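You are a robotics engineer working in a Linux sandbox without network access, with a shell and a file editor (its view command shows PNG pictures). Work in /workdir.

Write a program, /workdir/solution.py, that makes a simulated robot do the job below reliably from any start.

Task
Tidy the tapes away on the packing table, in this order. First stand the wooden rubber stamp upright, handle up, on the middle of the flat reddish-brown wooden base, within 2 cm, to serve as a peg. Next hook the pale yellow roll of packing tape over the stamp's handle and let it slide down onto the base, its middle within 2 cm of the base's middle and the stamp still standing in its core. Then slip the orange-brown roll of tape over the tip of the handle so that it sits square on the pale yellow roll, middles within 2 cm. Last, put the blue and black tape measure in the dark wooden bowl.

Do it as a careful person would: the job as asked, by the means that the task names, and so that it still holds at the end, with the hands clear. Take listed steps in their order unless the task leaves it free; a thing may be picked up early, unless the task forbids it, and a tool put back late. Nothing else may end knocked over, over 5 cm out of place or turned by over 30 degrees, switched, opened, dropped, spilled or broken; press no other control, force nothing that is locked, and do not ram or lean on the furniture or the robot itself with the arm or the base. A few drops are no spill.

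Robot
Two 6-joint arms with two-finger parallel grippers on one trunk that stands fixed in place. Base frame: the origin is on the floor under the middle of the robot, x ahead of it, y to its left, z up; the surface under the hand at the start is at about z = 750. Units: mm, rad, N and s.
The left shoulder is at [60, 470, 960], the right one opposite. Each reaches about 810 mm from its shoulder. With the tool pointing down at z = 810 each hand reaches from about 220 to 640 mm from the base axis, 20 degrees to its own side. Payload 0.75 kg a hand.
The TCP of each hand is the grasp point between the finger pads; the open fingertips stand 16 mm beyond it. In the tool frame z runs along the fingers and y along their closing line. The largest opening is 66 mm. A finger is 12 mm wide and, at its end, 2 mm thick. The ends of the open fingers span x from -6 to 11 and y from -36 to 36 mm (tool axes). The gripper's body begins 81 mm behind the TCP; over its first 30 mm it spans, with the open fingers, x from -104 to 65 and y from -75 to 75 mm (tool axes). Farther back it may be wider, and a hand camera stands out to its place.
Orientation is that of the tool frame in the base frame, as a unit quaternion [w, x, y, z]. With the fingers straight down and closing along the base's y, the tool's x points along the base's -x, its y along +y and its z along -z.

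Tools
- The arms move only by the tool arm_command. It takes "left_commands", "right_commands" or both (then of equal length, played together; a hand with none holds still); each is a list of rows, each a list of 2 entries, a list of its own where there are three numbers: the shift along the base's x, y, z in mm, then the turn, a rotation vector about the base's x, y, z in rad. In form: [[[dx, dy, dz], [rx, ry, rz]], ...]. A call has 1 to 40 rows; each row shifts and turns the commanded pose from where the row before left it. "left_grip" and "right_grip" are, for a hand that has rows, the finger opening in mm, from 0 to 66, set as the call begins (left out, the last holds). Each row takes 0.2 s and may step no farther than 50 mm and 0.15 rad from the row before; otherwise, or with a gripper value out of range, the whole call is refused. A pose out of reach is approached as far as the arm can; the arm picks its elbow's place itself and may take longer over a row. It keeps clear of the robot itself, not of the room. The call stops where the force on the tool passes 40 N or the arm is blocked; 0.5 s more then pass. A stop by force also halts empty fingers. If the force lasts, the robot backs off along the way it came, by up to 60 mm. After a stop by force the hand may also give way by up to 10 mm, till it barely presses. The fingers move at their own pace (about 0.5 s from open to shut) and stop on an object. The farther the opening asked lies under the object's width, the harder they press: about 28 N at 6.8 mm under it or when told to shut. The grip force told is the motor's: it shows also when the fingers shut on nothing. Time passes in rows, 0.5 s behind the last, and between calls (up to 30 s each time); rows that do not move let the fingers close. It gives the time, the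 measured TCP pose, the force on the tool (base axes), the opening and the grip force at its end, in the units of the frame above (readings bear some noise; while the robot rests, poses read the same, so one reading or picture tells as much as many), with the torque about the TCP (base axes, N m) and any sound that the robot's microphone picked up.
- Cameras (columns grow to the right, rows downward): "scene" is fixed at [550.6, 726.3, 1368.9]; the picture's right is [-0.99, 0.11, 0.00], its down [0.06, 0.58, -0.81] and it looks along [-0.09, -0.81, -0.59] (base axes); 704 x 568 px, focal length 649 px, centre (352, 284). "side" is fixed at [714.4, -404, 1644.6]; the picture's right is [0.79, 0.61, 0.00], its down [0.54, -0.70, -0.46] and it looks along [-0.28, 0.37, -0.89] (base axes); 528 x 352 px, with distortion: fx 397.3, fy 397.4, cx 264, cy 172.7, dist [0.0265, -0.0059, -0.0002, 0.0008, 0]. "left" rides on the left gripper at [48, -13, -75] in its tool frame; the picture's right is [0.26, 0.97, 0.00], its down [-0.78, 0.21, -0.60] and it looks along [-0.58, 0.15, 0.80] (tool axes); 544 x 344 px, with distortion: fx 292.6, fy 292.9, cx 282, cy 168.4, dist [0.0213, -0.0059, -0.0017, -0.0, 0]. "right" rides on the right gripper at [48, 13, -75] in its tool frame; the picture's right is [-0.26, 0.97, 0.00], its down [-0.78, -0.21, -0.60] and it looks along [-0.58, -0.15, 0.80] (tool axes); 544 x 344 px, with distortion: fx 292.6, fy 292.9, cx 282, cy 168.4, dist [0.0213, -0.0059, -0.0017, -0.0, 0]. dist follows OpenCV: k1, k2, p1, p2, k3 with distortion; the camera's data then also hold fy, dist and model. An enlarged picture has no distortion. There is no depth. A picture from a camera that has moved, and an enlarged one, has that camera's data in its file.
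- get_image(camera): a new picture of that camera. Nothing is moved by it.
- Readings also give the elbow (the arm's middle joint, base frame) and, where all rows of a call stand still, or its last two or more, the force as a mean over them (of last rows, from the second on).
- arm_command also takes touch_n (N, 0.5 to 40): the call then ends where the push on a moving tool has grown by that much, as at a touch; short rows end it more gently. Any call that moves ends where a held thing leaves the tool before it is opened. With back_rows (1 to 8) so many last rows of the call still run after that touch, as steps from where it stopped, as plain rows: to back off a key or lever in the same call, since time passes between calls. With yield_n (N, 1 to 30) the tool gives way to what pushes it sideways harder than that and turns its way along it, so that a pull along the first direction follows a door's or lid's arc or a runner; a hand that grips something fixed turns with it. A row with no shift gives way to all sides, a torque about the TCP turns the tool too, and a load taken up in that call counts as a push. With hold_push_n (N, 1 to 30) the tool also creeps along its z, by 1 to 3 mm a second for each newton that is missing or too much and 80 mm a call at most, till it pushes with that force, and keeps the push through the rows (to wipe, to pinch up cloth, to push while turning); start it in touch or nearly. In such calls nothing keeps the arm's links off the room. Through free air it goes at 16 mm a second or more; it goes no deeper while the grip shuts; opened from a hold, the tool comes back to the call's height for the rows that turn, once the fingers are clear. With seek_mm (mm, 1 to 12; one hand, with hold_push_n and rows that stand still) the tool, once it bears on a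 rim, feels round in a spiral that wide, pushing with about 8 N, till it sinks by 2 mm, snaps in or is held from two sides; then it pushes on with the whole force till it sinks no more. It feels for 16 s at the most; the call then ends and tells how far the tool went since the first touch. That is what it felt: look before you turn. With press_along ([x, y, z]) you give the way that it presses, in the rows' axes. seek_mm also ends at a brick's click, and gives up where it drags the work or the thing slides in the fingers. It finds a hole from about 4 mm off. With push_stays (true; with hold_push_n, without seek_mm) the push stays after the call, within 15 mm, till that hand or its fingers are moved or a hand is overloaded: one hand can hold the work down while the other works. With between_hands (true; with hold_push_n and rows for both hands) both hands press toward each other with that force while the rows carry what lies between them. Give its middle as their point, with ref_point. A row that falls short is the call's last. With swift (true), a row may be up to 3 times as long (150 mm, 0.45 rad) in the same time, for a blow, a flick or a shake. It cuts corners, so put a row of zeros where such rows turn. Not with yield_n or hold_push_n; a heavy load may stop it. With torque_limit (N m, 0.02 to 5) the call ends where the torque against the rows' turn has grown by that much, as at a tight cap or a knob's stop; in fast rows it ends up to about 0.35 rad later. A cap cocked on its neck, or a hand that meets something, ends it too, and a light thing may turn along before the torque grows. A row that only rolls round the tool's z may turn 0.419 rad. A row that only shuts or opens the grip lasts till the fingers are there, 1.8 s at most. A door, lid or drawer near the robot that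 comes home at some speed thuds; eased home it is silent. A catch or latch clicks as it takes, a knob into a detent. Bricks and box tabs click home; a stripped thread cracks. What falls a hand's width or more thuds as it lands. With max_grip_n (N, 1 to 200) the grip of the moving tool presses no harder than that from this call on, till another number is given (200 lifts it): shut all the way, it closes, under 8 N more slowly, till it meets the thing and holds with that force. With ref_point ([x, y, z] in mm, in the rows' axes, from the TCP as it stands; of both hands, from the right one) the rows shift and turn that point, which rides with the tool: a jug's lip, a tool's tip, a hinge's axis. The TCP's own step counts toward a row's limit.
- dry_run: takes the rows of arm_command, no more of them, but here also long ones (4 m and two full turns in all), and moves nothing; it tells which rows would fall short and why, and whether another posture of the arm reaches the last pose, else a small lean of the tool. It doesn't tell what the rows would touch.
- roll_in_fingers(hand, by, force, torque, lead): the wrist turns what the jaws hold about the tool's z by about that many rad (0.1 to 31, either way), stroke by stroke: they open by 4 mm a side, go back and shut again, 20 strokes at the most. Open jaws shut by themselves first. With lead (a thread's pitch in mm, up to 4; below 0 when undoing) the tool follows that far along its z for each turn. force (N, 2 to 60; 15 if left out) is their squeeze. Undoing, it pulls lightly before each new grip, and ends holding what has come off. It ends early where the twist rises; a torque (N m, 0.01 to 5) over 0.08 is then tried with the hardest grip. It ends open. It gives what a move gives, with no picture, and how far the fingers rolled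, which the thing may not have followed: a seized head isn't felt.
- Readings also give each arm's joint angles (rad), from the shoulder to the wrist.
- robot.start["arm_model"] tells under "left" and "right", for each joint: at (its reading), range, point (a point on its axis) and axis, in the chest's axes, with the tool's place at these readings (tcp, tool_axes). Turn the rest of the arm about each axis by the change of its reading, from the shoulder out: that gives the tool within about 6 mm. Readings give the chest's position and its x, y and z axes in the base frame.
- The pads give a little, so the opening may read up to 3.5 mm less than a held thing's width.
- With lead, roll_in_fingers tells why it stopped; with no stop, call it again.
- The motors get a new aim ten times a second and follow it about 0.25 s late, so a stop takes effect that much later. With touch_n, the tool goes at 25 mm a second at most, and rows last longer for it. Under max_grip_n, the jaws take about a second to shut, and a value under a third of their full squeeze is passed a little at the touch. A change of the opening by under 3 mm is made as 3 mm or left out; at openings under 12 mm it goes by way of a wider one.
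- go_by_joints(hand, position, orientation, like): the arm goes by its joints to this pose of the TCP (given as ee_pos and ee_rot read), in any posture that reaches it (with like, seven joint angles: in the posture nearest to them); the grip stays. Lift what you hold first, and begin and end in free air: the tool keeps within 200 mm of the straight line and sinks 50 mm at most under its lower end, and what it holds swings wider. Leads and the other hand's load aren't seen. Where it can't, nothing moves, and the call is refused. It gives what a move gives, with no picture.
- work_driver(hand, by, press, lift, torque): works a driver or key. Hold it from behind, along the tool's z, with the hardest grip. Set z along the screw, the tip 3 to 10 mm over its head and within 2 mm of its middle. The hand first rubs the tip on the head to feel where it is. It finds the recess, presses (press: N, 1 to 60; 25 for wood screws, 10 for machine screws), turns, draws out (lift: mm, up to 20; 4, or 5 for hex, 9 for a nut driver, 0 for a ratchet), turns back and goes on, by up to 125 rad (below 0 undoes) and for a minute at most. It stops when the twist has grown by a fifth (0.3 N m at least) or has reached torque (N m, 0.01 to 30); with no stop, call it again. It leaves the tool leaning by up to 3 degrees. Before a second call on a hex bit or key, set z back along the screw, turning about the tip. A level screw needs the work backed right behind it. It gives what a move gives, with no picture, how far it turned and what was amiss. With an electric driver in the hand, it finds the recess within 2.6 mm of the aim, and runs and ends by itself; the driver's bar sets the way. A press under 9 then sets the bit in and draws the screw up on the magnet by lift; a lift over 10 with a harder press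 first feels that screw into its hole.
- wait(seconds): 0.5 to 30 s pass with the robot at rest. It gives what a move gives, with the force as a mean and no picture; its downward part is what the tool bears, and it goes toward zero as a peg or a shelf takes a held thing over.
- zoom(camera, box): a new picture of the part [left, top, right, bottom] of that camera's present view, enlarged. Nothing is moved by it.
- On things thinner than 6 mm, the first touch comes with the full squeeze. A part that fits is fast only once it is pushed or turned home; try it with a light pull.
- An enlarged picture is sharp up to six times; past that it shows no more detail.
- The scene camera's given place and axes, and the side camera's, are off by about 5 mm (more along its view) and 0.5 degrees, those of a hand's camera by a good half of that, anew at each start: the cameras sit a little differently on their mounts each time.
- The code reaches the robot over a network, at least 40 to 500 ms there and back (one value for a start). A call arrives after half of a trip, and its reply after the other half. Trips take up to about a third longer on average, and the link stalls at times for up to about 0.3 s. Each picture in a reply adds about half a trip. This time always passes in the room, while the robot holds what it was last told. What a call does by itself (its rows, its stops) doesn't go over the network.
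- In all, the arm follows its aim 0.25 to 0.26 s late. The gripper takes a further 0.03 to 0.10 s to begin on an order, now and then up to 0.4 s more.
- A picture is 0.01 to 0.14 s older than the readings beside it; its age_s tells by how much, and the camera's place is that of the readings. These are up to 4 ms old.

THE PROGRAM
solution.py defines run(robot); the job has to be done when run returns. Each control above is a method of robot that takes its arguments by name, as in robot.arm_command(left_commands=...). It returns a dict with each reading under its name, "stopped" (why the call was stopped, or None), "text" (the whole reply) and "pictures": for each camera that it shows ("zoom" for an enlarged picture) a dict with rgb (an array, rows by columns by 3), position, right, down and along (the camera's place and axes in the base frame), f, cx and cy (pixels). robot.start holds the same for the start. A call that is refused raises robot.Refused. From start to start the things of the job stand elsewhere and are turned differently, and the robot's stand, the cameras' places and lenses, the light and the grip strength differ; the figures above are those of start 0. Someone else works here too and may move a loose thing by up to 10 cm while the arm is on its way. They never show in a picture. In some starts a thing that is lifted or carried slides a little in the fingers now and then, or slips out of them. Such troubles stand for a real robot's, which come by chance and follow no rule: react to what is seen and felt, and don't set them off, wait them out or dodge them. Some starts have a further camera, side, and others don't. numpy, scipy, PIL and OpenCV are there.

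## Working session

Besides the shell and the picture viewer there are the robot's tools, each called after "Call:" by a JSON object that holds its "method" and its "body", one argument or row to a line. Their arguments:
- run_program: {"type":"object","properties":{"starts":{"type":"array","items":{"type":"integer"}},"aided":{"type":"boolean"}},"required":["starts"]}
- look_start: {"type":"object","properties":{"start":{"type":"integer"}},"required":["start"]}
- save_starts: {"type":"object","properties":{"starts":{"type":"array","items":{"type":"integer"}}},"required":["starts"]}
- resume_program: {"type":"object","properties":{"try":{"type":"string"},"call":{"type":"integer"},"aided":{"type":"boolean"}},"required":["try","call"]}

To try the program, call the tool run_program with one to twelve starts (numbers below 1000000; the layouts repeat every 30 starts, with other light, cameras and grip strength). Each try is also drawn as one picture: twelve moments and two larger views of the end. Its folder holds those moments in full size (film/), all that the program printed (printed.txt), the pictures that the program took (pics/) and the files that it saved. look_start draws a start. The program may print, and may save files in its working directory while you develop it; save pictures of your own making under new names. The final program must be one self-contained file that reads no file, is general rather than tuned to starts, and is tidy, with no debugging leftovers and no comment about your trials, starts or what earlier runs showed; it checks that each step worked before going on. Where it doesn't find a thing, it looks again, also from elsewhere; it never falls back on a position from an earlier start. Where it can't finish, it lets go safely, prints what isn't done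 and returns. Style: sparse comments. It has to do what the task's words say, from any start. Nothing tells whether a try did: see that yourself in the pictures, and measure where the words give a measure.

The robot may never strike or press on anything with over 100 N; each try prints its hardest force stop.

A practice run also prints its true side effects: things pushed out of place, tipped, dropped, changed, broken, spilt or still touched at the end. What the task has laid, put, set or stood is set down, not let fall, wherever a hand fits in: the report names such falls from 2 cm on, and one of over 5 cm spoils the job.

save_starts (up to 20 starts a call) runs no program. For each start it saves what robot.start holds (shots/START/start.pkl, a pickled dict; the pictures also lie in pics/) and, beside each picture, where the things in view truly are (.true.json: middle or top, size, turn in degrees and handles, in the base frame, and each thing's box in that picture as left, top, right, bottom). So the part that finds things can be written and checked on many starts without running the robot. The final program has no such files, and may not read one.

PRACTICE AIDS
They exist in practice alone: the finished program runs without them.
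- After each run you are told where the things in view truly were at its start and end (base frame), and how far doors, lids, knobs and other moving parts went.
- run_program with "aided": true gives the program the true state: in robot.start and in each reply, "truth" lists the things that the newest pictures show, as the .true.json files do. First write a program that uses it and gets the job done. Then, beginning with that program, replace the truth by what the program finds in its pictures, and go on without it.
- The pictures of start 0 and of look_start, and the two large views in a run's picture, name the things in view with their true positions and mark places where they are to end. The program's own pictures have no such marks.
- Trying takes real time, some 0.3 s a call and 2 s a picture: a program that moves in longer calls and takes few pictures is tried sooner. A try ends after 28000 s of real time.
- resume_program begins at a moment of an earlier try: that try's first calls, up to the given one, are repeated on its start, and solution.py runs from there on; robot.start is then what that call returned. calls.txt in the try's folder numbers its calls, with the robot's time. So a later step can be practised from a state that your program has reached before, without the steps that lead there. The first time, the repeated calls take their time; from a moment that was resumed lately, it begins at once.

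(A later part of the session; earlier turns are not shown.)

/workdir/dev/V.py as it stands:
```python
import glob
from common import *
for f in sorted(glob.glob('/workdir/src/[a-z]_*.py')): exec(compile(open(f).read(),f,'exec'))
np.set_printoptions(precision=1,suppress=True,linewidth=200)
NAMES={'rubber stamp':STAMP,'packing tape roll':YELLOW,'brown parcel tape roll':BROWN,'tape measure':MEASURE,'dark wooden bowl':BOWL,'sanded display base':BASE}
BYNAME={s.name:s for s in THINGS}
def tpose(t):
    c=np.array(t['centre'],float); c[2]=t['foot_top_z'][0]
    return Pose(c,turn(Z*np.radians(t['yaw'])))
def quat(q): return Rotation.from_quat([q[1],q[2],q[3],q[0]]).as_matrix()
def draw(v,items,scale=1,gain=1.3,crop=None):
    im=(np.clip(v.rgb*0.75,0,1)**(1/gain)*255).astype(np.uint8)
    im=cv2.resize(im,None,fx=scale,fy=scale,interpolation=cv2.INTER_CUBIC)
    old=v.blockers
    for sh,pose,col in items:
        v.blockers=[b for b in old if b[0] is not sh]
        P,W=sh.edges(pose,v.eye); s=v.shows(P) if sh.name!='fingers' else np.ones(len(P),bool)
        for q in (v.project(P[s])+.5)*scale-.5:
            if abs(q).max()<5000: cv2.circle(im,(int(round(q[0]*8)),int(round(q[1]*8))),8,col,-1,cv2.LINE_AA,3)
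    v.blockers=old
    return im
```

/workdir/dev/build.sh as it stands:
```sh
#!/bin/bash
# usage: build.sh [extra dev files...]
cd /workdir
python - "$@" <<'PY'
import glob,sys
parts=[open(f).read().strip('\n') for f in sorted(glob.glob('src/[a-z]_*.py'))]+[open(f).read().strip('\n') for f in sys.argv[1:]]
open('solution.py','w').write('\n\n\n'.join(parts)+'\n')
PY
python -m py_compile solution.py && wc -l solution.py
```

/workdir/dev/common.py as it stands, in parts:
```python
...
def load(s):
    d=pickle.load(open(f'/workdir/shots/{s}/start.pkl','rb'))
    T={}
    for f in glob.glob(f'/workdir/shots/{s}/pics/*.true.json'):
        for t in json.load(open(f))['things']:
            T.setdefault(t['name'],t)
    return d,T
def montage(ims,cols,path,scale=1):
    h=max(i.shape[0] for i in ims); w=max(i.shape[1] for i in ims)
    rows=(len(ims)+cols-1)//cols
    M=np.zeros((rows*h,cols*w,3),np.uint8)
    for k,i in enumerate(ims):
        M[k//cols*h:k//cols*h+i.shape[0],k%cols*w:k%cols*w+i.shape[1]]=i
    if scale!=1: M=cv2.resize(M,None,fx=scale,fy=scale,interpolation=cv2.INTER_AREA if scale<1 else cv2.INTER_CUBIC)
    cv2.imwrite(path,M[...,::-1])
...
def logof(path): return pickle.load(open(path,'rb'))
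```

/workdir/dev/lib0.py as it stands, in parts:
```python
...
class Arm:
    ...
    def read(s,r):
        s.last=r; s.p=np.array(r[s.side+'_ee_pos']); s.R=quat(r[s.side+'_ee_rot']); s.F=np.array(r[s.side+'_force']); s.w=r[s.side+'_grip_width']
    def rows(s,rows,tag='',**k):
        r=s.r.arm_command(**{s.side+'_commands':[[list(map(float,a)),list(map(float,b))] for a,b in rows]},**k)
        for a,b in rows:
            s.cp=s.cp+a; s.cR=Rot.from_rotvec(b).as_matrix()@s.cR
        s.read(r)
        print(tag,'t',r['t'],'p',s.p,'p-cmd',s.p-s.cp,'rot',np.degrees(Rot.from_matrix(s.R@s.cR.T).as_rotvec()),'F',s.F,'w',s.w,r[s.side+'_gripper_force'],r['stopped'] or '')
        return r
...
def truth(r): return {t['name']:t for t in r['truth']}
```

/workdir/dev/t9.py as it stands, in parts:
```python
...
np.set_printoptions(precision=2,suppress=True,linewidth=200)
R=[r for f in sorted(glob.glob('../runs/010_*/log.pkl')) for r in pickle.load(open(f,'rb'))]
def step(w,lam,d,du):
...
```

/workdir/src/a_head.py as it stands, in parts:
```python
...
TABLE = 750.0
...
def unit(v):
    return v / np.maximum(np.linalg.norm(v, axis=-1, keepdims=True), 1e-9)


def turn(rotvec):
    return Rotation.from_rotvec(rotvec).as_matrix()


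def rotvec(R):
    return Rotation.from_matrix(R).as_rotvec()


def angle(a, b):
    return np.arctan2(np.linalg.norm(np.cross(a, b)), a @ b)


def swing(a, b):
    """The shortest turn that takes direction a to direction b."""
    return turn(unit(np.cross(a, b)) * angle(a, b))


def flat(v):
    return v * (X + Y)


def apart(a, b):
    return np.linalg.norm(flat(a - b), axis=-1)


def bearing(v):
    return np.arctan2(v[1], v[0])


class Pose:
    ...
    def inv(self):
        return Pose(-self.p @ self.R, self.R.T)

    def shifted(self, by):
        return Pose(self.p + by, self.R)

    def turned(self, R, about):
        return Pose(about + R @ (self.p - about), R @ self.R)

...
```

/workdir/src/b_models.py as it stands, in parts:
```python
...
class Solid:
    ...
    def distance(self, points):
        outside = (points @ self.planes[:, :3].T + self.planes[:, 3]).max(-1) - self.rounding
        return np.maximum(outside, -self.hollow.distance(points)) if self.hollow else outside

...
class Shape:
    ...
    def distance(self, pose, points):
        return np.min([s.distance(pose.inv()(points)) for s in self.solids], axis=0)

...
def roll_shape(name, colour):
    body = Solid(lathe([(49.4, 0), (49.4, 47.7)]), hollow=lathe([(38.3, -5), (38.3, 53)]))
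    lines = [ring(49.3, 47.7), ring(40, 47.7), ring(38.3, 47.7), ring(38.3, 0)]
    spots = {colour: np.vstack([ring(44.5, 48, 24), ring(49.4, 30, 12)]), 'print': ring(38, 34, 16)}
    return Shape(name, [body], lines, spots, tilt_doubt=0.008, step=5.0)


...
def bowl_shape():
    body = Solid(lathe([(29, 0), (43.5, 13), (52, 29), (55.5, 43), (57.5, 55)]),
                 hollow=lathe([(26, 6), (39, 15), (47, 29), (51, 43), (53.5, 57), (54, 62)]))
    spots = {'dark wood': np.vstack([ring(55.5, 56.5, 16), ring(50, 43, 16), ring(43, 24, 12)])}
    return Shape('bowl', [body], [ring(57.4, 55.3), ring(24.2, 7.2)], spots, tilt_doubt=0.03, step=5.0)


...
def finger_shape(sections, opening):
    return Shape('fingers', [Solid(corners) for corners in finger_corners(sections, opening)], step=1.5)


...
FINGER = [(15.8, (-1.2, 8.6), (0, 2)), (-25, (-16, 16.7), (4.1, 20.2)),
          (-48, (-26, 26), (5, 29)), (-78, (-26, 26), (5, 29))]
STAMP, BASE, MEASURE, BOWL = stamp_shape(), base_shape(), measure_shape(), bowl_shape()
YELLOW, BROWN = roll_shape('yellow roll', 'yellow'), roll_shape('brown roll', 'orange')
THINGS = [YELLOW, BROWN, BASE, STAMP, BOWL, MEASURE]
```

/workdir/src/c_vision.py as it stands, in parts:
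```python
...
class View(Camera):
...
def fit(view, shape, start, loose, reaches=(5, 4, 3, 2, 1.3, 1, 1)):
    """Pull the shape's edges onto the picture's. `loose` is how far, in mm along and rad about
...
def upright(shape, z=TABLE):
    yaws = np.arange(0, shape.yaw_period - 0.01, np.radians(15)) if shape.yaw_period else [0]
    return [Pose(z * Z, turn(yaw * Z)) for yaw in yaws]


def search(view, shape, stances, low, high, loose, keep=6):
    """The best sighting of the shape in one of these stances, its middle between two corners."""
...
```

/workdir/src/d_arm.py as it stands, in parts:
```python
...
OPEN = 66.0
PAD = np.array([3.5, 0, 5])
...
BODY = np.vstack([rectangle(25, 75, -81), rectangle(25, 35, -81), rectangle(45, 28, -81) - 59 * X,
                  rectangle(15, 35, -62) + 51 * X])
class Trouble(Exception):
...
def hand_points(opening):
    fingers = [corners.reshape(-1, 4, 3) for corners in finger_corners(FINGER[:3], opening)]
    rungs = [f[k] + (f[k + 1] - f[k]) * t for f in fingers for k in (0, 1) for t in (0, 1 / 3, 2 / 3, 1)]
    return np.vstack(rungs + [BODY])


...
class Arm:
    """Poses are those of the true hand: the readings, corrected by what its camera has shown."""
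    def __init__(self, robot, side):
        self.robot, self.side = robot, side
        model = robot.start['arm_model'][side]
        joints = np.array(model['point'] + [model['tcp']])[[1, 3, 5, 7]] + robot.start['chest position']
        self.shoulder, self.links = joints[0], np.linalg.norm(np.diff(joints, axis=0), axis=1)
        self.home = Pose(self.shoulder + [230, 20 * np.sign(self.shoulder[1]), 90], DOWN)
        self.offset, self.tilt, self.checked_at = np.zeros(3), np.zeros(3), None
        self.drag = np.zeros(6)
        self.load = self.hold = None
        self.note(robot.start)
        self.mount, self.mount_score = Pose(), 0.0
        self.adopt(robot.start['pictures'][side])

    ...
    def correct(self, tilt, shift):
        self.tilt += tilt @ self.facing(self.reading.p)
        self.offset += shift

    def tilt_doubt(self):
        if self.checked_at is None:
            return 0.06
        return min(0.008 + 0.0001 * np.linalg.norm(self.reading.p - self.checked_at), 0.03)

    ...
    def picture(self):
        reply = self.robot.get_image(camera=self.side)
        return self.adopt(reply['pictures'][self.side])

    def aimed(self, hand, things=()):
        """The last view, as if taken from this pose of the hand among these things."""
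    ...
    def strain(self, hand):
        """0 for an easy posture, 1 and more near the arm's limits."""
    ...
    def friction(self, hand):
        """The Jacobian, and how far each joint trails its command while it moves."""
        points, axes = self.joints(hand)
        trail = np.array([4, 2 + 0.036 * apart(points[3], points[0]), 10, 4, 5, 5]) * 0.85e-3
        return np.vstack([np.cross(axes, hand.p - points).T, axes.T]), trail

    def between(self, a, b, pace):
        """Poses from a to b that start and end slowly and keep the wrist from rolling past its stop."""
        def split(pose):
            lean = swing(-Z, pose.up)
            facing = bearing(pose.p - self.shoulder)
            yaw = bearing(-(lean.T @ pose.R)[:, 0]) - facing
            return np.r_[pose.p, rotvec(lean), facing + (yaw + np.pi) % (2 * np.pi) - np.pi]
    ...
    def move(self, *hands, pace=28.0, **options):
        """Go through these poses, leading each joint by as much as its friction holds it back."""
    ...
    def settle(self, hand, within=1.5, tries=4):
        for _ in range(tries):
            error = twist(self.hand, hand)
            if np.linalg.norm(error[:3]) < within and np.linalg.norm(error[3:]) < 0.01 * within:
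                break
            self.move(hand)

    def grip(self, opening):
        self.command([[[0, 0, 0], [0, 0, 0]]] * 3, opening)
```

```bash
cd /workdir; python - <<'EOF'
p='/workdir/src/d_arm.py'; s=open(p).read()
s=s.replace("trail = np.array([4, 2 + 0.036 * apart(points[3], points[0]), 10, 4, 5, 5]) * 0.85e-3","trail = np.array([2.4, 0.042 * apart(points[3], points[0]), 6, 2.5, 2.5, 2.5]) * 1e-3")
open(p,'w').write(s)
EOF
cat > src/e_plan.py <<'EOF'

# ---------------------------------------------------------------- choosing grasps and viewpoints

# What each thing is to rest on, and how far above that one's foot.
SEATS = {STAMP: (BASE, 20), YELLOW: (STAMP, 0), BROWN: (YELLOW, 48), MEASURE: (BOWL, 13)}
# The opening to come in with, and the least and the most that it reads with the thing held.
WIDTHS = {STAMP: (58, 24, 35), YELLOW: (34, 7, 17), BROWN: (36, 7, 17), MEASURE: (64, 26, 40)}
YAWS = np.radians(np.arange(0, 360, 15))
LEANS = np.radians([0, 10, 20, 27, 34, 40])


def grasps(arm, shape, pose):
    """Poses of the hand that take the thing, each with a cost of its own."""
    def at(point, R, cost=0.0):
        return Pose(point - R @ PAD, R), cost + angle(R[:, 2], -Z) ** 2

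    camera_side = np.sign(arm.mount.p[1])
    for lean in LEANS:
        if shape is STAMP:
            yield from (at(pose(60 * Z), tool(yaw, lean)) for yaw in YAWS)
        elif shape is MEASURE:
            for way in (1, -1):
                for sign in (1, -1):
                    yield at(pose(39 * Z), tool(bearing(way * pose.R[:, 0]), sign * lean))
        else:
            rim = pose((38 if shape is YELLOW else 33) * Z)
            for R in (tool(yaw, lean) for yaw in YAWS):
                yield at(rim - 43.9 * camera_side * R[:, 1], R)
                yield at(rim + 43.9 * camera_side * R[:, 1], R, 1.5)


def crowding(points, things, room=18.0):
    gaps = [shape.distance(pose, points).min() for shape, pose in things
            if np.linalg.norm(points - pose(shape.middle), axis=1).min() < 80 + room]
    gaps.append(points[:, 2].min() - TABLE + room - 6)
    return sum(4 * max(1 - gap / room, 0) ** 2 + 20 * (gap < 3) for gap in gaps)


def awkwardness(arm, hand, opening, things):
    cost = arm.strain(hand)
    if cost > 50:
        return cost
    cost = max(cost, arm.strain(hand.shifted(70 * Z)))
    return cost + crowding(hand(hand_points(opening)), things)


def best_placing(arm, shape, hold, seat, things):
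    """The cost and the pose of the hand that sets its load upright on the seat most easily."""
    outward = unit(flat(seat - arm.shoulder))
    options = []
    for yaw in YAWS:
        hand = Pose(seat, turn(yaw * Z)) @ hold.inv()
        cost = awkwardness(arm, hand, WIDTHS[shape][2] + 8, things)
        if shape is MEASURE:
            cost += max((hand(BODY) - seat) @ outward / 25 - 2.4).clip(0) ** 2
        options.append((cost, hand))
    return min(options, key=lambda option: option[0])


def best_grasp(arms, shape, pose, seat, things):
    """The cost, the arm and the pose of the hand for taking the thing to the seat."""
    opening = WIDTHS[shape][0]
    options = [(cost + awkwardness(arm, hand, opening, things), arm, hand)
               for arm in arms for hand, cost in grasps(arm, shape, pose)]
    best = (np.inf, None, None)
    for cost, arm, hand in sorted(options, key=lambda option: option[0])[:60]:
        if cost < best[0]:
            cost += best_placing(arm, shape, hand.inv() @ pose, seat, things)[0]
            best = min(best, (cost, arm, hand), key=lambda option: option[0])
    return best


def outer_points(arm, hand):
    points = hand(hand_points(arm.width))
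    return np.vstack([points, (hand @ arm.hold)(arm.load.corners)]) if arm.load else points


def headroom(arm, start, end, things, gap=22.0):
    """How high the hand has to be to pass from one pose to the other over all that stands between."""
    height = max(start.p[2], end.p[2])
    for hand in (start, end):
        below = outer_points(arm, hand) - hand.p
        height = max(height, TABLE + 25 + gap - below[:, 2].min())
        for shape, pose in things:
            corners = pose(shape.corners)
            way = flat(end.p - start.p)
            share = np.clip((corners.mean(0) - start.p) @ way / (way @ way + 1), 0, 1)
            off = apart(start.p + share * way, corners.mean(0)) - apart(corners, corners.mean(0)).max()
            near = apart(below, 0 * Z) + 25 > off
            if near.any():
                height = max(height, corners[:, 2].max() + gap - below[near, 2].min())
    return height


def viewpoint(arm, hand, shape, pose, things, distance):
    """A pose near the given one, and turned like it, from which the hand's camera sees the thing well."""
    back, aside = unit(flat(hand.R[:, 0])), unit(flat(hand.R[:, 1]))
    options = []
    for a in range(-20, 101, 20):
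        for b in range(-100, 101, 20) if arm.load else range(-40, 41, 20):
            there = hand.shifted(a * back + b * aside + distance * Z)
            cost = arm.strain(there)
            if cost < 50:
                there.p[2] = headroom(arm, there, there, things)
                share = arm.aimed(there, things).share(shape, pose, border=25)
                cost = 0.05 * cost - share + np.linalg.norm(there.p - hand.p) / 500
            options.append((cost, there))
    return min(options, key=lambda option: option[0])[1]
EOF
cat > src/f_job.py <<'EOF'

# ---------------------------------------------------------------- the job

SURE = 0.45


def tilt_from(expected, pose):
    """The turn that makes the fitted pose stand as the expected one does."""
    return rotvec(swing(pose.R @ expected.R[2], Z))


class Job:
    def __init__(self, robot):
        self.robot = robot
        self.arms = [Arm(robot, side) for side in ('left', 'right')]
        self.world = {}

    def others(self, shape):
        return [(other, pose) for other, pose in self.world.items() if other is not shape]

    def seat(self, shape):
        support, height = SEATS[shape]
        return self.world[support].p + height * Z

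    # -- looking

    def survey(self, pictures):
        views = [View(pictures[name]) for name in ('scene', 'side') if name in pictures]
        for shape in THINGS:
            for view in views:
                seen = search(view, shape, upright(shape), [200, -620], [780, 620], [50, 50, 1, 0.005, 0.005, 0.3])
                if seen and seen.score > SURE:
                    self.world[shape] = Pose(flat(seen.pose.p) + TABLE * Z, turn(bearing(seen.pose.R[:, 0]) * Z))
                    break

    def sight(self, arm, shape, span, loose):
        expected = self.world[shape]
        view = arm.aimed(arm.hand, self.others(shape))
        middle = expected(shape.middle)
        if view.share(shape, expected) < 0.2 and span < 50:
            return None
        seen = search(view, shape, [expected], middle - span, middle + span, loose, keep=3)
        return seen if seen and seen.score > SURE else None

    def look(self, arm, wanted=None):
        """Take a picture with the hand, correct the hand's pose by it and update the things in view."""
        arm.picture()
        if arm.load:
            self.inspect_load(arm)
        doubt = arm.tilt_doubt()
        found = {shape: self.sight(arm, shape, 30, [30, 30, 12, doubt + 0.03, doubt + 0.03, 0.2])
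                 for shape in self.world}
        found = {shape: seen for shape, seen in found.items() if seen}
        if not found:
            return {}
        tilts = {shape: tilt_from(self.world[shape], seen.pose) for shape, seen in found.items()}
        weights = {shape: (seen.in_view ** 2 / shape.tilt_doubt) ** 2
                   * (np.linalg.norm(tilts[shape]) < 3 * np.hypot(doubt, shape.tilt_doubt))
                   for shape, seen in found.items()}
        tilt = sum(weights[shape] * tilts[shape] for shape in found) / (sum(weights.values()) + doubt ** -2)
        if sum(weights.values()) > 0.02 ** -2:
            arm.checked_at = arm.reading.p
        poses = {shape: seen.pose.turned(turn(tilt), arm.hand.p) for shape, seen in found.items()}
        errors = np.array([self.world[shape](shape.middle) - pose(shape.middle) for shape, pose in poses.items()])
        trust = [seen.in_view ** 2 * (4 if shape is wanted else 1) for shape, seen in found.items()]
        shift = flat(errors[apart(errors, 0 * Z).argmin()]) + np.average(errors[:, 2], weights=trust) * Z
        arm.correct(tilt, shift)
        for shape, pose in poses.items():
            self.rest(arm, shape, pose.shifted(shift))
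        return found

    def rest(self, arm, shape, pose):
        """Note a fitted pose, set level and at the height known for it."""
        expected = self.world[shape]

        def level(pose):
            pose = pose.turned(turn(tilt_from(expected, pose)), pose(shape.middle))
            return pose.shifted((expected.p - pose.p) * Z)
        view = arm.aimed(arm.hand, self.others(shape))
        self.world[shape] = level(fit(view, shape, level(pose), [10, 10, 1, 0.005, 0.005, 0.1], (3, 2, 1.3, 1)).pose)

    def inspect_load(self, arm):
        shape, hand = arm.load, arm.hand
        if not WIDTHS[shape][1] < arm.width < WIDTHS[shape][2]:
            raise Trouble(f'the {shape.name} is not in the fingers')
        view = arm.aimed(hand)
        view.blockers.pop()
        seen = fit(view, shape, hand @ arm.hold, [5, 5, 5, 0.1, 0.1, 0.1])
        self.held = seen
        arm.hold = hand.inv() @ seen.pose

    # -- moving

    def travel(self, arm, goal):
        start = arm.hand
        height = headroom(arm, start, goal, self.world.items())
        over = [pose.shifted((height - pose.p[2]) * Z) for pose in (start, goal)]
        if height > start.p[2] + 2:
            arm.move(over[0])
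        arm.move(over[1])
        arm.settle(over[1], within=5, tries=1)
        if height > goal.p[2] + 2:
            arm.move(goal)

    def find(self, arm, shape, hand, distance):
        self.travel(arm, viewpoint(arm, hand, shape, self.world[shape], self.others(shape), distance))
        if shape not in self.look(arm, shape):
            raise Trouble(f'the {shape.name} is not where it was')

    def pick(self, shape):
        _, arm, hand = best_grasp(self.arms, shape, self.world[shape], self.seat(shape), self.others(shape))
        for other in self.arms:
            if other is not arm:
                self.park(other)
        arm.grip(OPEN)
        self.find(arm, shape, hand, 90)
        _, _, hand = best_grasp([arm], shape, self.world[shape], self.seat(shape), self.others(shape))
        grasp = self.world[shape].inv() @ hand
        above = self.world[shape](shape.corners)[:, 2].max() + 28 - hand.p[2]
        arm.grip(WIDTHS[shape][0])
        arm.move(Pose(flat(hand.p) + arm.hand.p * Z, hand.R), hand.shifted(above * Z))
        arm.settle(hand.shifted(above * Z), within=3)
        before = self.world[shape]
        if shape not in self.look(arm, shape):
            raise Trouble(f'the {shape.name} is not under the hand')
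        hand = hand.shifted(self.world[shape].p - before.p)
        arm.settle(hand.shifted(above * Z), within=4)
        arm.move(hand, pace=15)
        arm.settle(hand, within=2)
        arm.grip(0)
        arm.load, arm.hold = shape, arm.hand.inv() @ self.world.pop(shape)
        arm.move(arm.hand.shifted(30 * Z), pace=15)
        self.look(arm)
        return arm

    def place(self, arm):
        shape = arm.load
        support = SEATS[shape][0]
        things = self.others(shape)
        _, hand = best_placing(arm, shape, arm.hold, self.seat(shape), things)
        self.find(arm, support, hand, 40)
        R = (hand @ arm.hold).R
        R = turn(bearing(R[:, 0]) * Z)

        def goal(height):
            return Pose(self.seat(shape) + height * Z, R) @ arm.hold.inv()
        self.travel(arm, goal(max(pose(s.corners)[:, 2].max() for s, pose in self.world.items()
                                  if apart(pose.p, self.seat(shape)) < 30) + 15 - self.seat(shape)[2]))
        height = 26 if shape is YELLOW else 12
        arm.settle(goal((arm.hand @ arm.hold).p[2] - self.seat(shape)[2]), within=3)
        arm.move(goal(height), pace=15)
        arm.settle(goal(height), within=2)
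        self.look(arm, support)
        arm.settle(goal(height), within=1.5)
        for depth in (3, 7, 11):
            arm.move(goal(-depth), pace=8)
            if arm.hand.p[2] > goal(-depth).p[2] + 2.5:
                break
        pose = arm.hand @ arm.hold
        arm.grip(arm.width + 10)
        self.world[shape] = Pose(flat(pose.p) + self.seat(shape) * Z, R)
        arm.load = None
        arm.move(arm.hand.shifted(55 * Z), pace=12)
        arm.grip(OPEN)
        self.find(arm, shape, hand, 70)

    def park(self, arm):
        if np.linalg.norm(arm.hand.p - arm.home.p) > 50:
            self.travel(arm, arm.home)

    def work(self):
        self.survey(self.robot.start['pictures'])
        for shape in SEATS:
            self.place(self.pick(shape))
        for arm in self.arms:
            self.park(arm)


def run(robot):
    Job(robot).work()
EOF
cat > dev/x_debug.py <<'EOF'
import pickle as _pk, traceback as _tb, time as _time
_NAMES={'rubber stamp':'stamp','packing tape roll':'yellow roll','brown parcel tape roll':'brown roll','tape measure':'tape measure','dark wooden bowl':'bowl','sanded display base':'base'}
class _Spy:
    def __init__(s,robot):
        s._r=robot; s.start=robot.start; s.Refused=robot.Refused; s.n=0; s.out=open('log.txt','w'); s.truth={}; s.pics=[]; s.last=robot.start; s.pic=None
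        s._truth(robot.start)
    def say(s,*a): print('%3d %5.0f'%(s.n,s.last['t']),*a,file=s.out,flush=True)
    def _truth(s,r):
        for t in r.get('truth') or []:
            if t['name'] in _NAMES and 'centre' in t:
                n=_NAMES[t['name']]; old=s.truth.get(n); s.truth[n]=t
                if old and (np.linalg.norm(np.array(old['centre'])-t['centre'])>1.5 or abs(old['tilt']-t['tilt'])>1): s.say('      TRUE',n,[int(c) for c in t['centre']],'yaw',int(t['yaw']),'tilt',t['tilt'],'foot',int(t['foot_top_z'][0]))
    def __getattr__(s,name):
        f=getattr(s._r,name)
        def g(**k):
            r=f(**k); s.n+=1
            if 't' in r: s.last=r
            if name=='arm_command':
                side='left' if 'left_commands' in k else 'right'; rows=np.array(k[side+'_commands'])
                s.say('   ',side[0],len(rows),rows[:,0].sum(0).round(0).astype(int),'->',np.array(r[side+'_ee_pos']),'F',np.round(r[side+'_force']).astype(int),'w',r[side+'_grip_width'],r['stopped'] or '',*[l for l in r['text'].split('\n') if 'sound' in l or 'heard' in l or 'short' in l])
            if r.get('pictures'): s.pic=list(r['pictures'].values())[0]
            s._truth(r)
            return r
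        return g
def _wrap(cls,name,after=None):
    f=getattr(cls,name)
    def g(self,*a,**k):
        spy=self.robot; spy.say(name,*[getattr(x,'name',getattr(x,'side','')) for x in a if hasattr(x,'name') or hasattr(x,'side')]); r=None
        try:
            r=f(self,*a,**k); return r
        except Trouble as e:
            if not hasattr(e,'told'): spy.say('TROUBLE',e); e.told=1
            raise
        finally:
            if after: after(self,spy,r,*a)
    setattr(cls,name,g)
def _tup(p): return (p.p,p.R)
def _after_look(job,spy,found,arm,*a):
    txt=' '.join('%s %.2f/%.2f/%.2f'%(s.name[:5],g.outline,g.colour,g.in_view) for s,g in (found or {}).items())
    spy.say('  #%d'%len(spy.pics),txt,'| tilt',np.degrees(arm.tilt)[:2],'off',arm.offset)
    if arm.load:
        P=arm.hand@arm.hold; h=getattr(job,'held',None)
        spy.say('     load',arm.hold(arm.load.middle),'tilt %.1f'%np.degrees(angle(P.up,Z)),'mid',P(arm.load.middle),'%.2f/%.2f/%.2f'%(h.outline,h.colour,h.in_view) if h else '')
    spy.pics.append(dict(n=spy.n,pic=spy.pic,side=arm.side,cam=_tup(arm.hand@arm.mount),hand=_tup(arm.hand),width=arm.width,world={s.name:_tup(p) for s,p in job.world.items()},found=[s.name for s in found or {}],load=(arm.load.name,_tup(arm.hand@arm.hold)) if arm.load else None,truth=dict(spy.truth)))
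def _after_world(job,spy,*a): spy.say('  world',*['%s %s'%(s.name[:5],p(s.middle).round(0).astype(int)) for s,p in job.world.items()])
_wrap(Job,'look',_after_look)
for _n in ('survey','place'): _wrap(Job,_n,_after_world)
for _n in ('pick','park','find','recover','hunt'):
    if hasattr(Job,_n): _wrap(Job,_n)
_run=run
def run(robot):
    np.set_printoptions(precision=1,suppress=True,linewidth=200)
    spy=_Spy(robot); t0=_time.process_time()
    try: _run(spy)
    except Exception: spy.say(_tb.format_exc()); print('CRASH',_tb.format_exc()[-300:])
    spy.say('cpu %.0f'%(_time.process_time()-t0))
    _pk.dump(spy.pics,open('log.pkl','wb'))
EOF
cat > dev/show.py <<'EOF'
import sys
from V import *
d=glob.glob('/workdir/runs/%s_start%s'%(sys.argv[1],sys.argv[2]))[0]; L=logof(d+'/log.pkl')
idx=[]
for a in sys.argv[3:]:
    if '-' in a: x,y=a.split('-'); idx+=range(int(x),min(int(y)+1,len(L)))
    else: idx.append(int(a))
ims=[]
for i in idx or range(len(L)):
    r=L[i]; v=View(r['pic']); v.pose=Pose(*r['cam']); H=Pose(*r['hand'])
    items=[(BYNAME[n],Pose(*p),(0,255,0) if n in r['found'] else (255,0,255)) for n,p in r['world'].items()]
    if r['load']: items.append((BYNAME[r['load'][0]],Pose(*r['load'][1]),(0,200,255)))
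    v.blockers=[(s,p,0) for s,p,_ in items]+([(finger_shape(FINGER,r['width']),H,0)] if r['width'] is not None else [])
    im=draw(v,items); cv2.putText(im,str(i),(4,22),0,.8,(255,0,0),2); ims.append(im)
n=len(ims); cols=1 if n==1 else 2 if n<=4 else 3 if n<=9 else 4
montage(ims,cols,'/workdir/dev/a.png',min(1.4,1500/(cols*max(i.shape[1] for i in ims))))
EOF
cat > dev/t10.py <<'EOF'
from V import *
import time,sys
class R: pass
for s in range(int(sys.argv[1]),int(sys.argv[2])):
    d,T=load(s); r=R(); r.start=d; job=Job(r)
    if any(n not in T for n in NAMES): print(s,'missing'); continue
    job.world={sh:tpose(T[n]) for n,sh in NAMES.items()}; out=[]; t0=time.time()
    for sh in SEATS:
        c,arm,h=best_grasp(job.arms,sh,job.world[sh],job.seat(sh),job.others(sh)); hold=h.inv()@job.world[sh]
        c2,h2=best_placing(arm,sh,hold,job.seat(sh),job.others(sh))
        rel=lambda h: (np.degrees(bearing(h.R[:,1])-np.pi/2-bearing(h.p-arm.shoulder))+180)%360-180
        out.append('%s %4.1f/%3.1f l%2.0f y%4.0f>%4.0f'%(arm.side[0],c,c2,np.degrees(angle(h.up,-Z)),rel(h),rel(h2))+('*' if sh in(YELLOW,BROWN) and hold.p[1]*arm.mount.p[1]<0 else ' '))
        job.world[sh]=h2@hold
    print('%2d'%s,' | '.join(out),'%.1fs'%(time.time()-t0))
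EOF
cd dev; python t10.py 0 30
```

```text
 0 r  0.0/0.0 l10 y  -0>  -2  | r  2.4/2.3 l10 y  60> -11  | l  1.1/0.4 l34 y 108>  11  | l 50.6/50.0 l40 y  65> 180  1.3s
 1 r  0.2/0.1 l10 y -74>  -7  | r  2.5/2.3 l10 y  73> -19  | l  0.6/0.3 l20 y -71>  32  | l  3.0/2.8 l27 y  39>-148  1.6s
 2 r  0.7/0.0 l27 y -83> -19  | r  3.2/3.1 l10 y  56> -40  | l  0.2/0.1 l 0 y -53>  -3  | l  2.9/2.7 l27 y -15>-144  0.8s
 3 r  0.5/0.1 l20 y  96>   1  | r  2.6/2.5 l10 y  16> -41  | l  0.1/0.1 l 0 y  -6>  25  | l  2.1/2.1 l10 y  23>-125  1.1s
 4 r  0.4/0.0 l20 y  90>  -6  | r  2.5/2.4 l10 y  60> -49  | l  0.7/0.2 l27 y-100>  19  | l  2.0/2.0 l 0 y  22> 128  1.4s
 5 r  0.3/0.0 l20 y  71>   0  | r  2.5/2.4 l10 y  51> -46  | r  1.1/0.3 l34 y -39>  38  | l  2.1/2.0 l10 y -50>-130  1.2s
 6 r  0.0/0.0 l 0 y   2>  -4  | r  2.4/2.3 l10 y  20> -14  | l  1.0/0.3 l34 y-102>  18  | l  3.4/2.6 l34 y  66> -11  1.1s
 7 r  1.1/0.7 l27 y  98>  -5  | r 24.3/23.7 l27 y  96> -13  | l  0.6/0.3 l20 y  69>  22  | l  3.0/2.8 l20 y  72>-136  1.0s
8 missing
 9 r  0.1/0.1 l 0 y  -2>  -1  | r  2.5/2.3 l10 y  75>  -1  | r  0.2/0.1 l10 y -14> -11  | l  2.0/1.9 l 0 y   6>-127  1.5s
10 r  0.3/0.0 l20 y  61>   7  | r  2.5/2.4 l10 y  42> -30  | l  0.5/0.2 l20 y -64>  22  | l  2.2/2.1 l10 y -82> 130  1.5s
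11 r  0.3/0.0 l20 y  63>  -6  | r  2.4/2.4 l10 y  23> -49  | l  0.6/0.4 l20 y -50>  34  | l  2.9/2.0 l 0 y -99> 134  1.5s
12 r  0.4/0.0 l20 y -78>  -4  | r  2.4/2.4 l10 y   5> -44  | l  0.8/0.3 l27 y 106>  13  | l  2.0/1.9 l 0 y -33> 131  1.4s
13 r  0.4/0.0 l20 y  93> -10  | r  2.4/2.3 l10 y  33> -16  | l  0.4/0.3 l10 y -42>  42  | l  2.2/2.0 l10 y  39>-128  1.6s
14 r  0.0/0.0 l 0 y  -4>  -4  | r  2.4/2.3 l10 y  57>  18  | r  0.9/0.3 l27 y -17>  44  | l  2.2/2.2 l10 y -33>-133  1.3s
15 r  0.0/0.0 l 0 y -40>   3  | r  2.4/2.3 l10 y  64>  20  | l  0.5/0.3 l20 y -67>  25  | l  2.2/2.1 l10 y  74>-132  1.8s
16 r  0.4/0.0 l20 y  75>  -1  | r  2.5/2.4 l10 y  40> -55  | l  1.0/0.3 l34 y 107>  20  | l  2.3/2.3 l10 y  -5> 129  1.2s
17 r  0.3/0.1 l20 y -59>   7  | r  2.7/2.6 l10 y  48> -52  | l  0.4/0.2 l20 y -51>  20  | l  1.9/1.9 l 0 y   1>-132  1.2s
18 r  0.4/0.2 l20 y  46>   2  | r  3.0/2.8 l10 y  64> -57  | l  0.1/0.1 l 0 y  -3>  38  | l  2.6/2.5 l20 y -65> 142  1.4s
19 missing
20 missing
21 r  0.5/0.1 l20 y  75>  -1  | r  2.8/2.7 l10 y  56> -39  | l  0.1/0.1 l 0 y  -7>   4  | l  2.4/2.0 l10 y -81> 127  1.2s
22 r 99.2/98.7 l27 y 105> -22  | r 24.9/24.2 l34 y 106> -13  | l  0.5/0.1 l20 y -73>   7  | l  2.6/2.4 l20 y  19> 127  0.7s
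23 r  0.2/0.1 l10 y  63>   2  | r  2.4/2.3 l10 y  51> -13  | l  0.2/0.2 l 0 y  -4>  71  | l  2.3/2.3 l10 y  40>-133  1.3s
24 r  0.6/0.2 l20 y  71>  -3  | r  2.9/2.9 l10 y   2> -43  | l  0.9/0.4 l27 y-101>  27  | l  4.9/4.0 l40 y  88> 162  0.9s
25 r  0.1/0.0 l 0 y  -2>  -2  | r  2.4/2.3 l10 y  61>   2  | l  1.3/0.6 l34 y-107>  20  | l  2.3/2.2 l10 y  10> 131  1.1s
26 r  0.4/0.0 l20 y  95>  14  | r  2.4/2.3 l10 y  18> -17  | l  0.1/0.1 l 0 y   3>  24  | l  2.6/2.4 l20 y -42>-137  1.2s
27 r  0.1/0.0 l10 y  -1>  -4  | r  2.4/2.3 l10 y  65>  -7  | r  0.5/0.2 l27 y -33>  36  | l  2.6/2.5 l10 y  -4> 137  1.0s
28 r  0.3/0.0 l 0 y  -7>   7  | r  2.5/2.3 l10 y  70>  20  | r  0.2/0.1 l10 y -31>  -4  | l  2.2/2.0 l10 y -63>-130  1.4s
29 r  0.4/0.0 l20 y  96>  -7  | r  2.5/2.4 l10 y  80> -39  | l  0.6/0.2 l20 y -77>  15  | l  3.9/3.2 l40 y  78>-153  1.1s
```

```bash
cd /workdir; python - <<'EOF'
p='/workdir/src/e_plan.py'; s=open(p).read()
s=s.replace('''# The opening to come in with, and the least and the most that it reads with the thing held.
WIDTHS = {STAMP: (58, 24, 35), YELLOW: (34, 7, 17), BROWN: (36, 7, 17), MEASURE: (64, 26, 40)}''','''# The opening to come in with, and the width where the thing is held.
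WIDTHS = {STAMP: (58, 31), YELLOW: (34, 12), BROWN: (36, 12), MEASURE: (64, 34)}''')
s=s.replace("LEANS = np.radians([0, 10, 20, 27, 34, 40])","LEANS = np.radians([0, 10, 20, 27, 34, 40, 46])")
s=s.replace("WIDTHS[shape][2] + 8, things)","WIDTHS[shape][1] + 8, things)")
s=s.replace("cost += max((hand(BODY) - seat) @ outward / 25 - 2.4).clip(0) ** 2","cost += max(((hand(BODY) - seat) @ outward - 65) / 15).clip(0) ** 2")
s=s.replace('''    best = (np.inf, None, None)
    for cost, arm, hand in sorted(options, key=lambda option: option[0])[:60]:
        if cost < best[0]:
            cost += best_placing(arm, shape, hand.inv() @ pose, seat, things)[0]
            best = min(best, (cost, arm, hand), key=lambda option: option[0])
    return best
''','''    best, placings = (np.inf, None, None), {}
    for cost, arm, hand in sorted(options, key=lambda option: option[0]):
        if cost < min(best[0], 50):
            hold = hand.inv() @ pose
            kind = arm, *np.round(hold.p / 3), *np.round(hold.up * 20)
            if kind not in placings:
                placings[kind] = best_placing(arm, shape, hold, seat, things)[0]
            best = min(best, (cost + placings[kind], arm, hand), key=lambda option: option[0])
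    return best
''')
s=s.replace("yield at(pose(39 * Z)","yield at(pose(42 * Z)")
open(p,'w').write(s)
p='/workdir/src/f_job.py'; s=open(p).read()
s=s.replace("if not WIDTHS[shape][1] < arm.width < WIDTHS[shape][2]:","if abs(arm.width - WIDTHS[shape][1]) > 6:")
open(p,'w').write(s)
EOF
cd dev; python t10.py 0 30
```

```text
 0 r  0.0/0.0 l10 y  -0>  -2  | r  2.0/1.9 l10 y  60>   4  | l  1.0/0.3 l34 y 108>  11  | l  6.1/5.4 l46 y  65> 165  0.6s
 1 r  0.2/0.1 l10 y -74>  -7  | r  2.0/1.9 l10 y  73>  -4  | l  0.5/0.2 l20 y -71>  32  | l  2.4/2.1 l27 y  39>-148  0.6s
 2 r  0.7/0.0 l27 y -83> -19  | r  2.8/2.7 l10 y  56> -56  | l  0.1/0.0 l 0 y -53>  -3  | l  2.3/2.1 l27 y -15>-144  0.6s
 3 r  0.5/0.1 l20 y  96>   1  | r  2.2/2.1 l10 y  16> -57  | l  0.0/0.0 l 0 y  -6>  25  | l  2.3/2.2 l20 y  23>-109  0.7s
 4 r  0.4/0.0 l20 y  90>  -6  | r  2.1/1.9 l10 y  60> -33  | l  0.5/0.0 l27 y-100>  19  | l  2.3/2.0 l27 y  22>-111  0.7s
 5 r  0.3/0.0 l20 y  71>   0  | r  2.1/2.0 l10 y  51> -46  | r  1.0/0.2 l34 y -39>  38  | l  2.2/2.0 l27 y -50> 109  0.7s
 6 r  0.0/0.0 l 0 y   2>  -4  | r  1.9/1.9 l10 y  20>   1  | l  0.9/0.2 l34 y-102>  18  | l  2.5/1.7 l34 y  66> -11  0.6s
 7 r  0.9/0.2 l34 y  98> -20  | r  4.0/3.7 l20 y  69> -29  | l  0.5/0.2 l20 y  69>  22  | l  2.3/1.6 l27 y-107> -32  0.6s
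8 missing
 9 r  0.1/0.1 l 0 y  -2>  -1  | r  2.1/1.9 l10 y  75>  14  | r  0.0/0.0 l10 y -14>   4  | l  2.3/2.0 l27 y   6> 112  0.7s
10 r  0.3/0.0 l20 y  61>   7  | r  2.0/1.9 l10 y  42> -46  | l  0.3/0.0 l20 y -64>  22  | l  2.3/2.0 l27 y -82>-109  0.7s
11 r  0.3/0.0 l20 y  63>  -6  | r  2.0/1.9 l10 y  23> -33  | l  0.4/0.2 l20 y -50>  34  | l  2.9/2.0 l27 y -99>-106  0.7s
12 r  0.4/0.0 l20 y -78>  -4  | r  1.9/1.9 l10 y   5> -28  | l  0.7/0.1 l27 y 106>  13  | l  2.3/2.2 l20 y -33> 116  0.6s
13 r  0.4/0.0 l20 y  93> -10  | r  1.9/1.9 l10 y  33> -16  | l  0.3/0.2 l10 y -42>  42  | l  2.2/2.0 l27 y  39> 111  0.7s
14 r  0.0/0.0 l 0 y  -4>  -4  | r  2.0/1.9 l10 y  57>   3  | r  0.8/0.2 l27 y -17>  44  | l  2.2/2.0 l27 y -33>-118  0.8s
15 r  0.0/0.0 l 0 y -40>   3  | r  2.0/1.9 l10 y  64>  34  | l  0.4/0.1 l20 y -67>  25  | l  2.3/2.0 l27 y  74>-117  0.8s
16 r  0.4/0.0 l20 y  75>  -1  | r  2.1/2.0 l10 y  40> -39  | l  0.9/0.2 l34 y 107>  20  | l  2.3/2.2 l20 y  -5> 129  0.6s
17 r  0.3/0.1 l20 y -59>   7  | r  2.3/2.1 l10 y  48> -52  | l  0.2/0.0 l20 y -51>  20  | l  2.3/2.2 l20 y   1>-117  0.6s
18 r  0.4/0.2 l20 y  46>   2  | r  2.5/2.4 l10 y  64> -41  | l  0.0/0.0 l 0 y  -3>  38  | l  2.3/2.0 l27 y -65>-128  0.6s
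19 missing
20 missing
21 r  0.5/0.1 l20 y  75>  -1  | r  2.4/2.3 l10 y  56> -54  | l  0.0/0.0 l 0 y  -7>   4  | l  2.4/2.0 l27 y -81>-112  0.8s
22 r  1.7/0.7 l40 y 105> -22  | r  4.8/3.6 l46 y 106> -44  | l  0.3/0.0 l20 y -73>   7  | l  2.2/2.0 l27 y  19>-127  0.6s
23 r  0.2/0.1 l10 y  63>   2  | r  2.0/1.9 l10 y  51> -29  | l  0.1/0.1 l 0 y  -4>  71  | l  2.2/2.0 l27 y  40>-118  0.7s
24 r  0.6/0.2 l20 y  71>  -3  | r  2.5/2.4 l10 y   2> -43  | l  0.8/0.2 l27 y-101>  27  | l  4.2/3.1 l46 y  88>-153  0.5s
25 r  0.1/0.0 l 0 y  -2>  -2  | r  2.0/1.9 l10 y  61> -13  | l  1.2/0.5 l34 y-107>  20  | l  2.2/2.0 l27 y  10> 115  0.7s
26 r  0.4/0.0 l20 y  95>  14  | r  1.9/1.9 l10 y  18> -32  | l  0.0/0.0 l 0 y   3>  24  | l  2.4/2.2 l20 y -42>-137  0.7s
27 r  0.1/0.0 l10 y  -1>  -4  | r  2.0/1.9 l10 y  65> -23  | r  0.4/0.1 l27 y -33>  36  | l  2.9/2.0 l20 y  -4>  47  0.7s
28 r  0.3/0.0 l 0 y  -7>   7  | r  2.0/1.9 l10 y  70>  34  | r  0.1/0.0 l10 y -31>  -4  | l  2.2/2.0 l27 y -63> 109  0.8s
29 r  0.4/0.0 l20 y  96>  -7  | r  2.1/1.9 l10 y  80> -39  | l  0.4/0.1 l20 y -77>  30  | l  3.5/2.1 l34 y-101>  -4  0.6s
```

```bash
cd /workdir; sed -i 's/hollow=lathe(\[(38.3, -5), (38.3, 53)\])/hollow=lathe([(38.3, -50), (38.3, 100)])/; s/(53.5, 57), (54, 62)/(53.5, 57), (54, 110)/' src/b_models.py; cd dev; python t10.py 0 30; ./build.sh dev/x_debug.py
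```

```text
 0 r  0.0/0.0 l10 y  -0>  -2  | r  2.0/1.9 l10 y  60>   4  | l  1.0/0.3 l34 y 108>  11  | l  5.3/3.4 l46 y-114>  -0  0.6s
 1 r  0.2/0.1 l10 y -74>  -7  | r  2.0/1.9 l10 y  73>  -4  | l  0.5/0.2 l20 y -71>  32  | l  0.9/0.7 l27 y  39>-148  0.6s
 2 r  0.7/0.0 l27 y -83> -19  | r  2.8/2.7 l10 y  56> -56  | l  0.1/0.0 l 0 y -53>  -3  | l  0.8/0.6 l27 y -15>-144  0.6s
 3 r  0.5/0.1 l20 y  96>   1  | r  2.2/2.1 l10 y  16> -57  | l  0.0/0.0 l 0 y  -6>  25  | l  0.4/0.4 l10 y  23>-125  0.7s
 4 r  0.4/0.0 l20 y  90>  -6  | r  2.1/1.9 l10 y  60> -33  | l  0.5/0.0 l27 y-100>  19  | l  0.4/0.4 l10 y  22>-126  0.7s
 5 r  0.3/0.0 l20 y  71>   0  | r  2.1/2.0 l10 y  51> -46  | r  1.0/0.2 l34 y -39>  38  | l  0.4/0.4 l10 y -50> 124  0.6s
 6 r  0.0/0.0 l 0 y   2>  -4  | r  1.9/1.9 l10 y  20>   1  | l  0.9/0.2 l34 y-102>  18  | l  1.4/0.6 l34 y  66> -11  0.6s
 7 r  0.9/0.2 l34 y  98> -20  | r  4.0/3.7 l20 y  69> -29  | l  0.5/0.2 l20 y  69>  22  | l  0.9/0.4 l20 y-107>  -2  0.7s
8 missing
 9 r  0.1/0.1 l 0 y  -2>  -1  | r  2.1/1.9 l10 y  75>  14  | r  0.0/0.0 l10 y -14>   4  | l  0.4/0.4 l10 y   6> 127  0.8s
10 r  0.3/0.0 l20 y  61>   7  | r  2.0/1.9 l10 y  42> -46  | l  0.3/0.0 l20 y -64>  22  | l  0.6/0.4 l10 y -82> 130  0.7s
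11 r  0.3/0.0 l20 y  63>  -6  | r  2.0/1.9 l10 y  23> -33  | l  0.4/0.2 l20 y -50>  34  | l  1.3/0.4 l10 y -99>-121  0.7s
12 r  0.4/0.0 l20 y -78>  -4  | r  1.9/1.9 l10 y   5> -28  | l  0.7/0.1 l27 y 106>  13  | l  0.4/0.4 l10 y -33>-123  0.6s
13 r  0.4/0.0 l20 y  93> -10  | r  1.9/1.9 l10 y  33> -16  | l  0.3/0.2 l10 y -42>  42  | l  0.5/0.4 l10 y  39> 126  0.7s
14 r  0.0/0.0 l 0 y  -4>  -4  | r  2.0/1.9 l10 y  57>   3  | r  0.8/0.2 l27 y -17>  44  | l  0.6/0.5 l10 y -33>-133  0.7s
15 r  0.0/0.0 l 0 y -40>   3  | r  2.0/1.9 l10 y  64>  34  | l  0.4/0.1 l20 y -67>  25  | l  0.6/0.5 l10 y  74>-132  0.8s
16 r  0.4/0.0 l20 y  75>  -1  | r  2.1/2.0 l10 y  40> -39  | l  0.9/0.2 l34 y 107>  20  | l  0.6/0.5 l20 y  -5> 129  0.7s
17 r  0.3/0.1 l20 y -59>   7  | r  2.3/2.1 l10 y  48> -52  | l  0.2/0.0 l20 y -51>  20  | l  0.4/0.4 l10 y   1> 122  0.7s
18 r  0.4/0.2 l20 y  46>   2  | r  2.5/2.4 l10 y  64> -41  | l  0.0/0.0 l 0 y  -3>  38  | l  0.7/0.6 l20 y -65> 142  0.6s
19 missing
20 missing
21 r  0.5/0.1 l20 y  75>  -1  | r  2.4/2.3 l10 y  56> -54  | l  0.0/0.0 l 0 y  -7>   4  | l  0.7/0.4 l20 y -81> 112  0.7s
22 r  1.7/0.7 l40 y 105> -22  | r  4.8/3.6 l46 y 106> -44  | l  0.3/0.0 l20 y -73>   7  | l  0.6/0.5 l20 y  19> 127  0.6s
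23 r  0.2/0.1 l10 y  63>   2  | r  2.0/1.9 l10 y  51> -29  | l  0.1/0.1 l 0 y  -4>  71  | l  0.6/0.5 l20 y  40>-133  0.7s
24 r  0.6/0.2 l20 y  71>  -3  | r  2.5/2.4 l10 y   2> -43  | l  0.8/0.2 l27 y-101>  27  | l  3.0/1.2 l40 y -91>  12  0.6s
25 r  0.1/0.0 l 0 y  -2>  -2  | r  2.0/1.9 l10 y  61> -13  | l  1.2/0.5 l34 y-107>  20  | l  0.6/0.5 l20 y  10>-124  0.7s
26 r  0.4/0.0 l20 y  95>  14  | r  1.9/1.9 l10 y  18> -32  | l  0.0/0.0 l 0 y   3>  24  | l  0.7/0.5 l20 y -42>-137  0.7s
27 r  0.1/0.0 l10 y  -1>  -4  | r  2.0/1.9 l10 y  65> -23  | r  0.4/0.1 l27 y -33>  36  | l  1.0/0.9 l10 y  -4> 137  0.6s
28 r  0.3/0.0 l 0 y  -7>   7  | r  2.0/1.9 l10 y  70>  34  | r  0.1/0.0 l10 y -31>  -4  | l  0.5/0.4 l10 y -63> 124  0.8s
29 r  0.4/0.0 l20 y  96>  -7  | r  2.1/1.9 l10 y  80> -39  | l  0.4/0.1 l20 y -77>  30  | l  2.2/1.5 l40 y  78>-153  0.6s
995 solution.py
```

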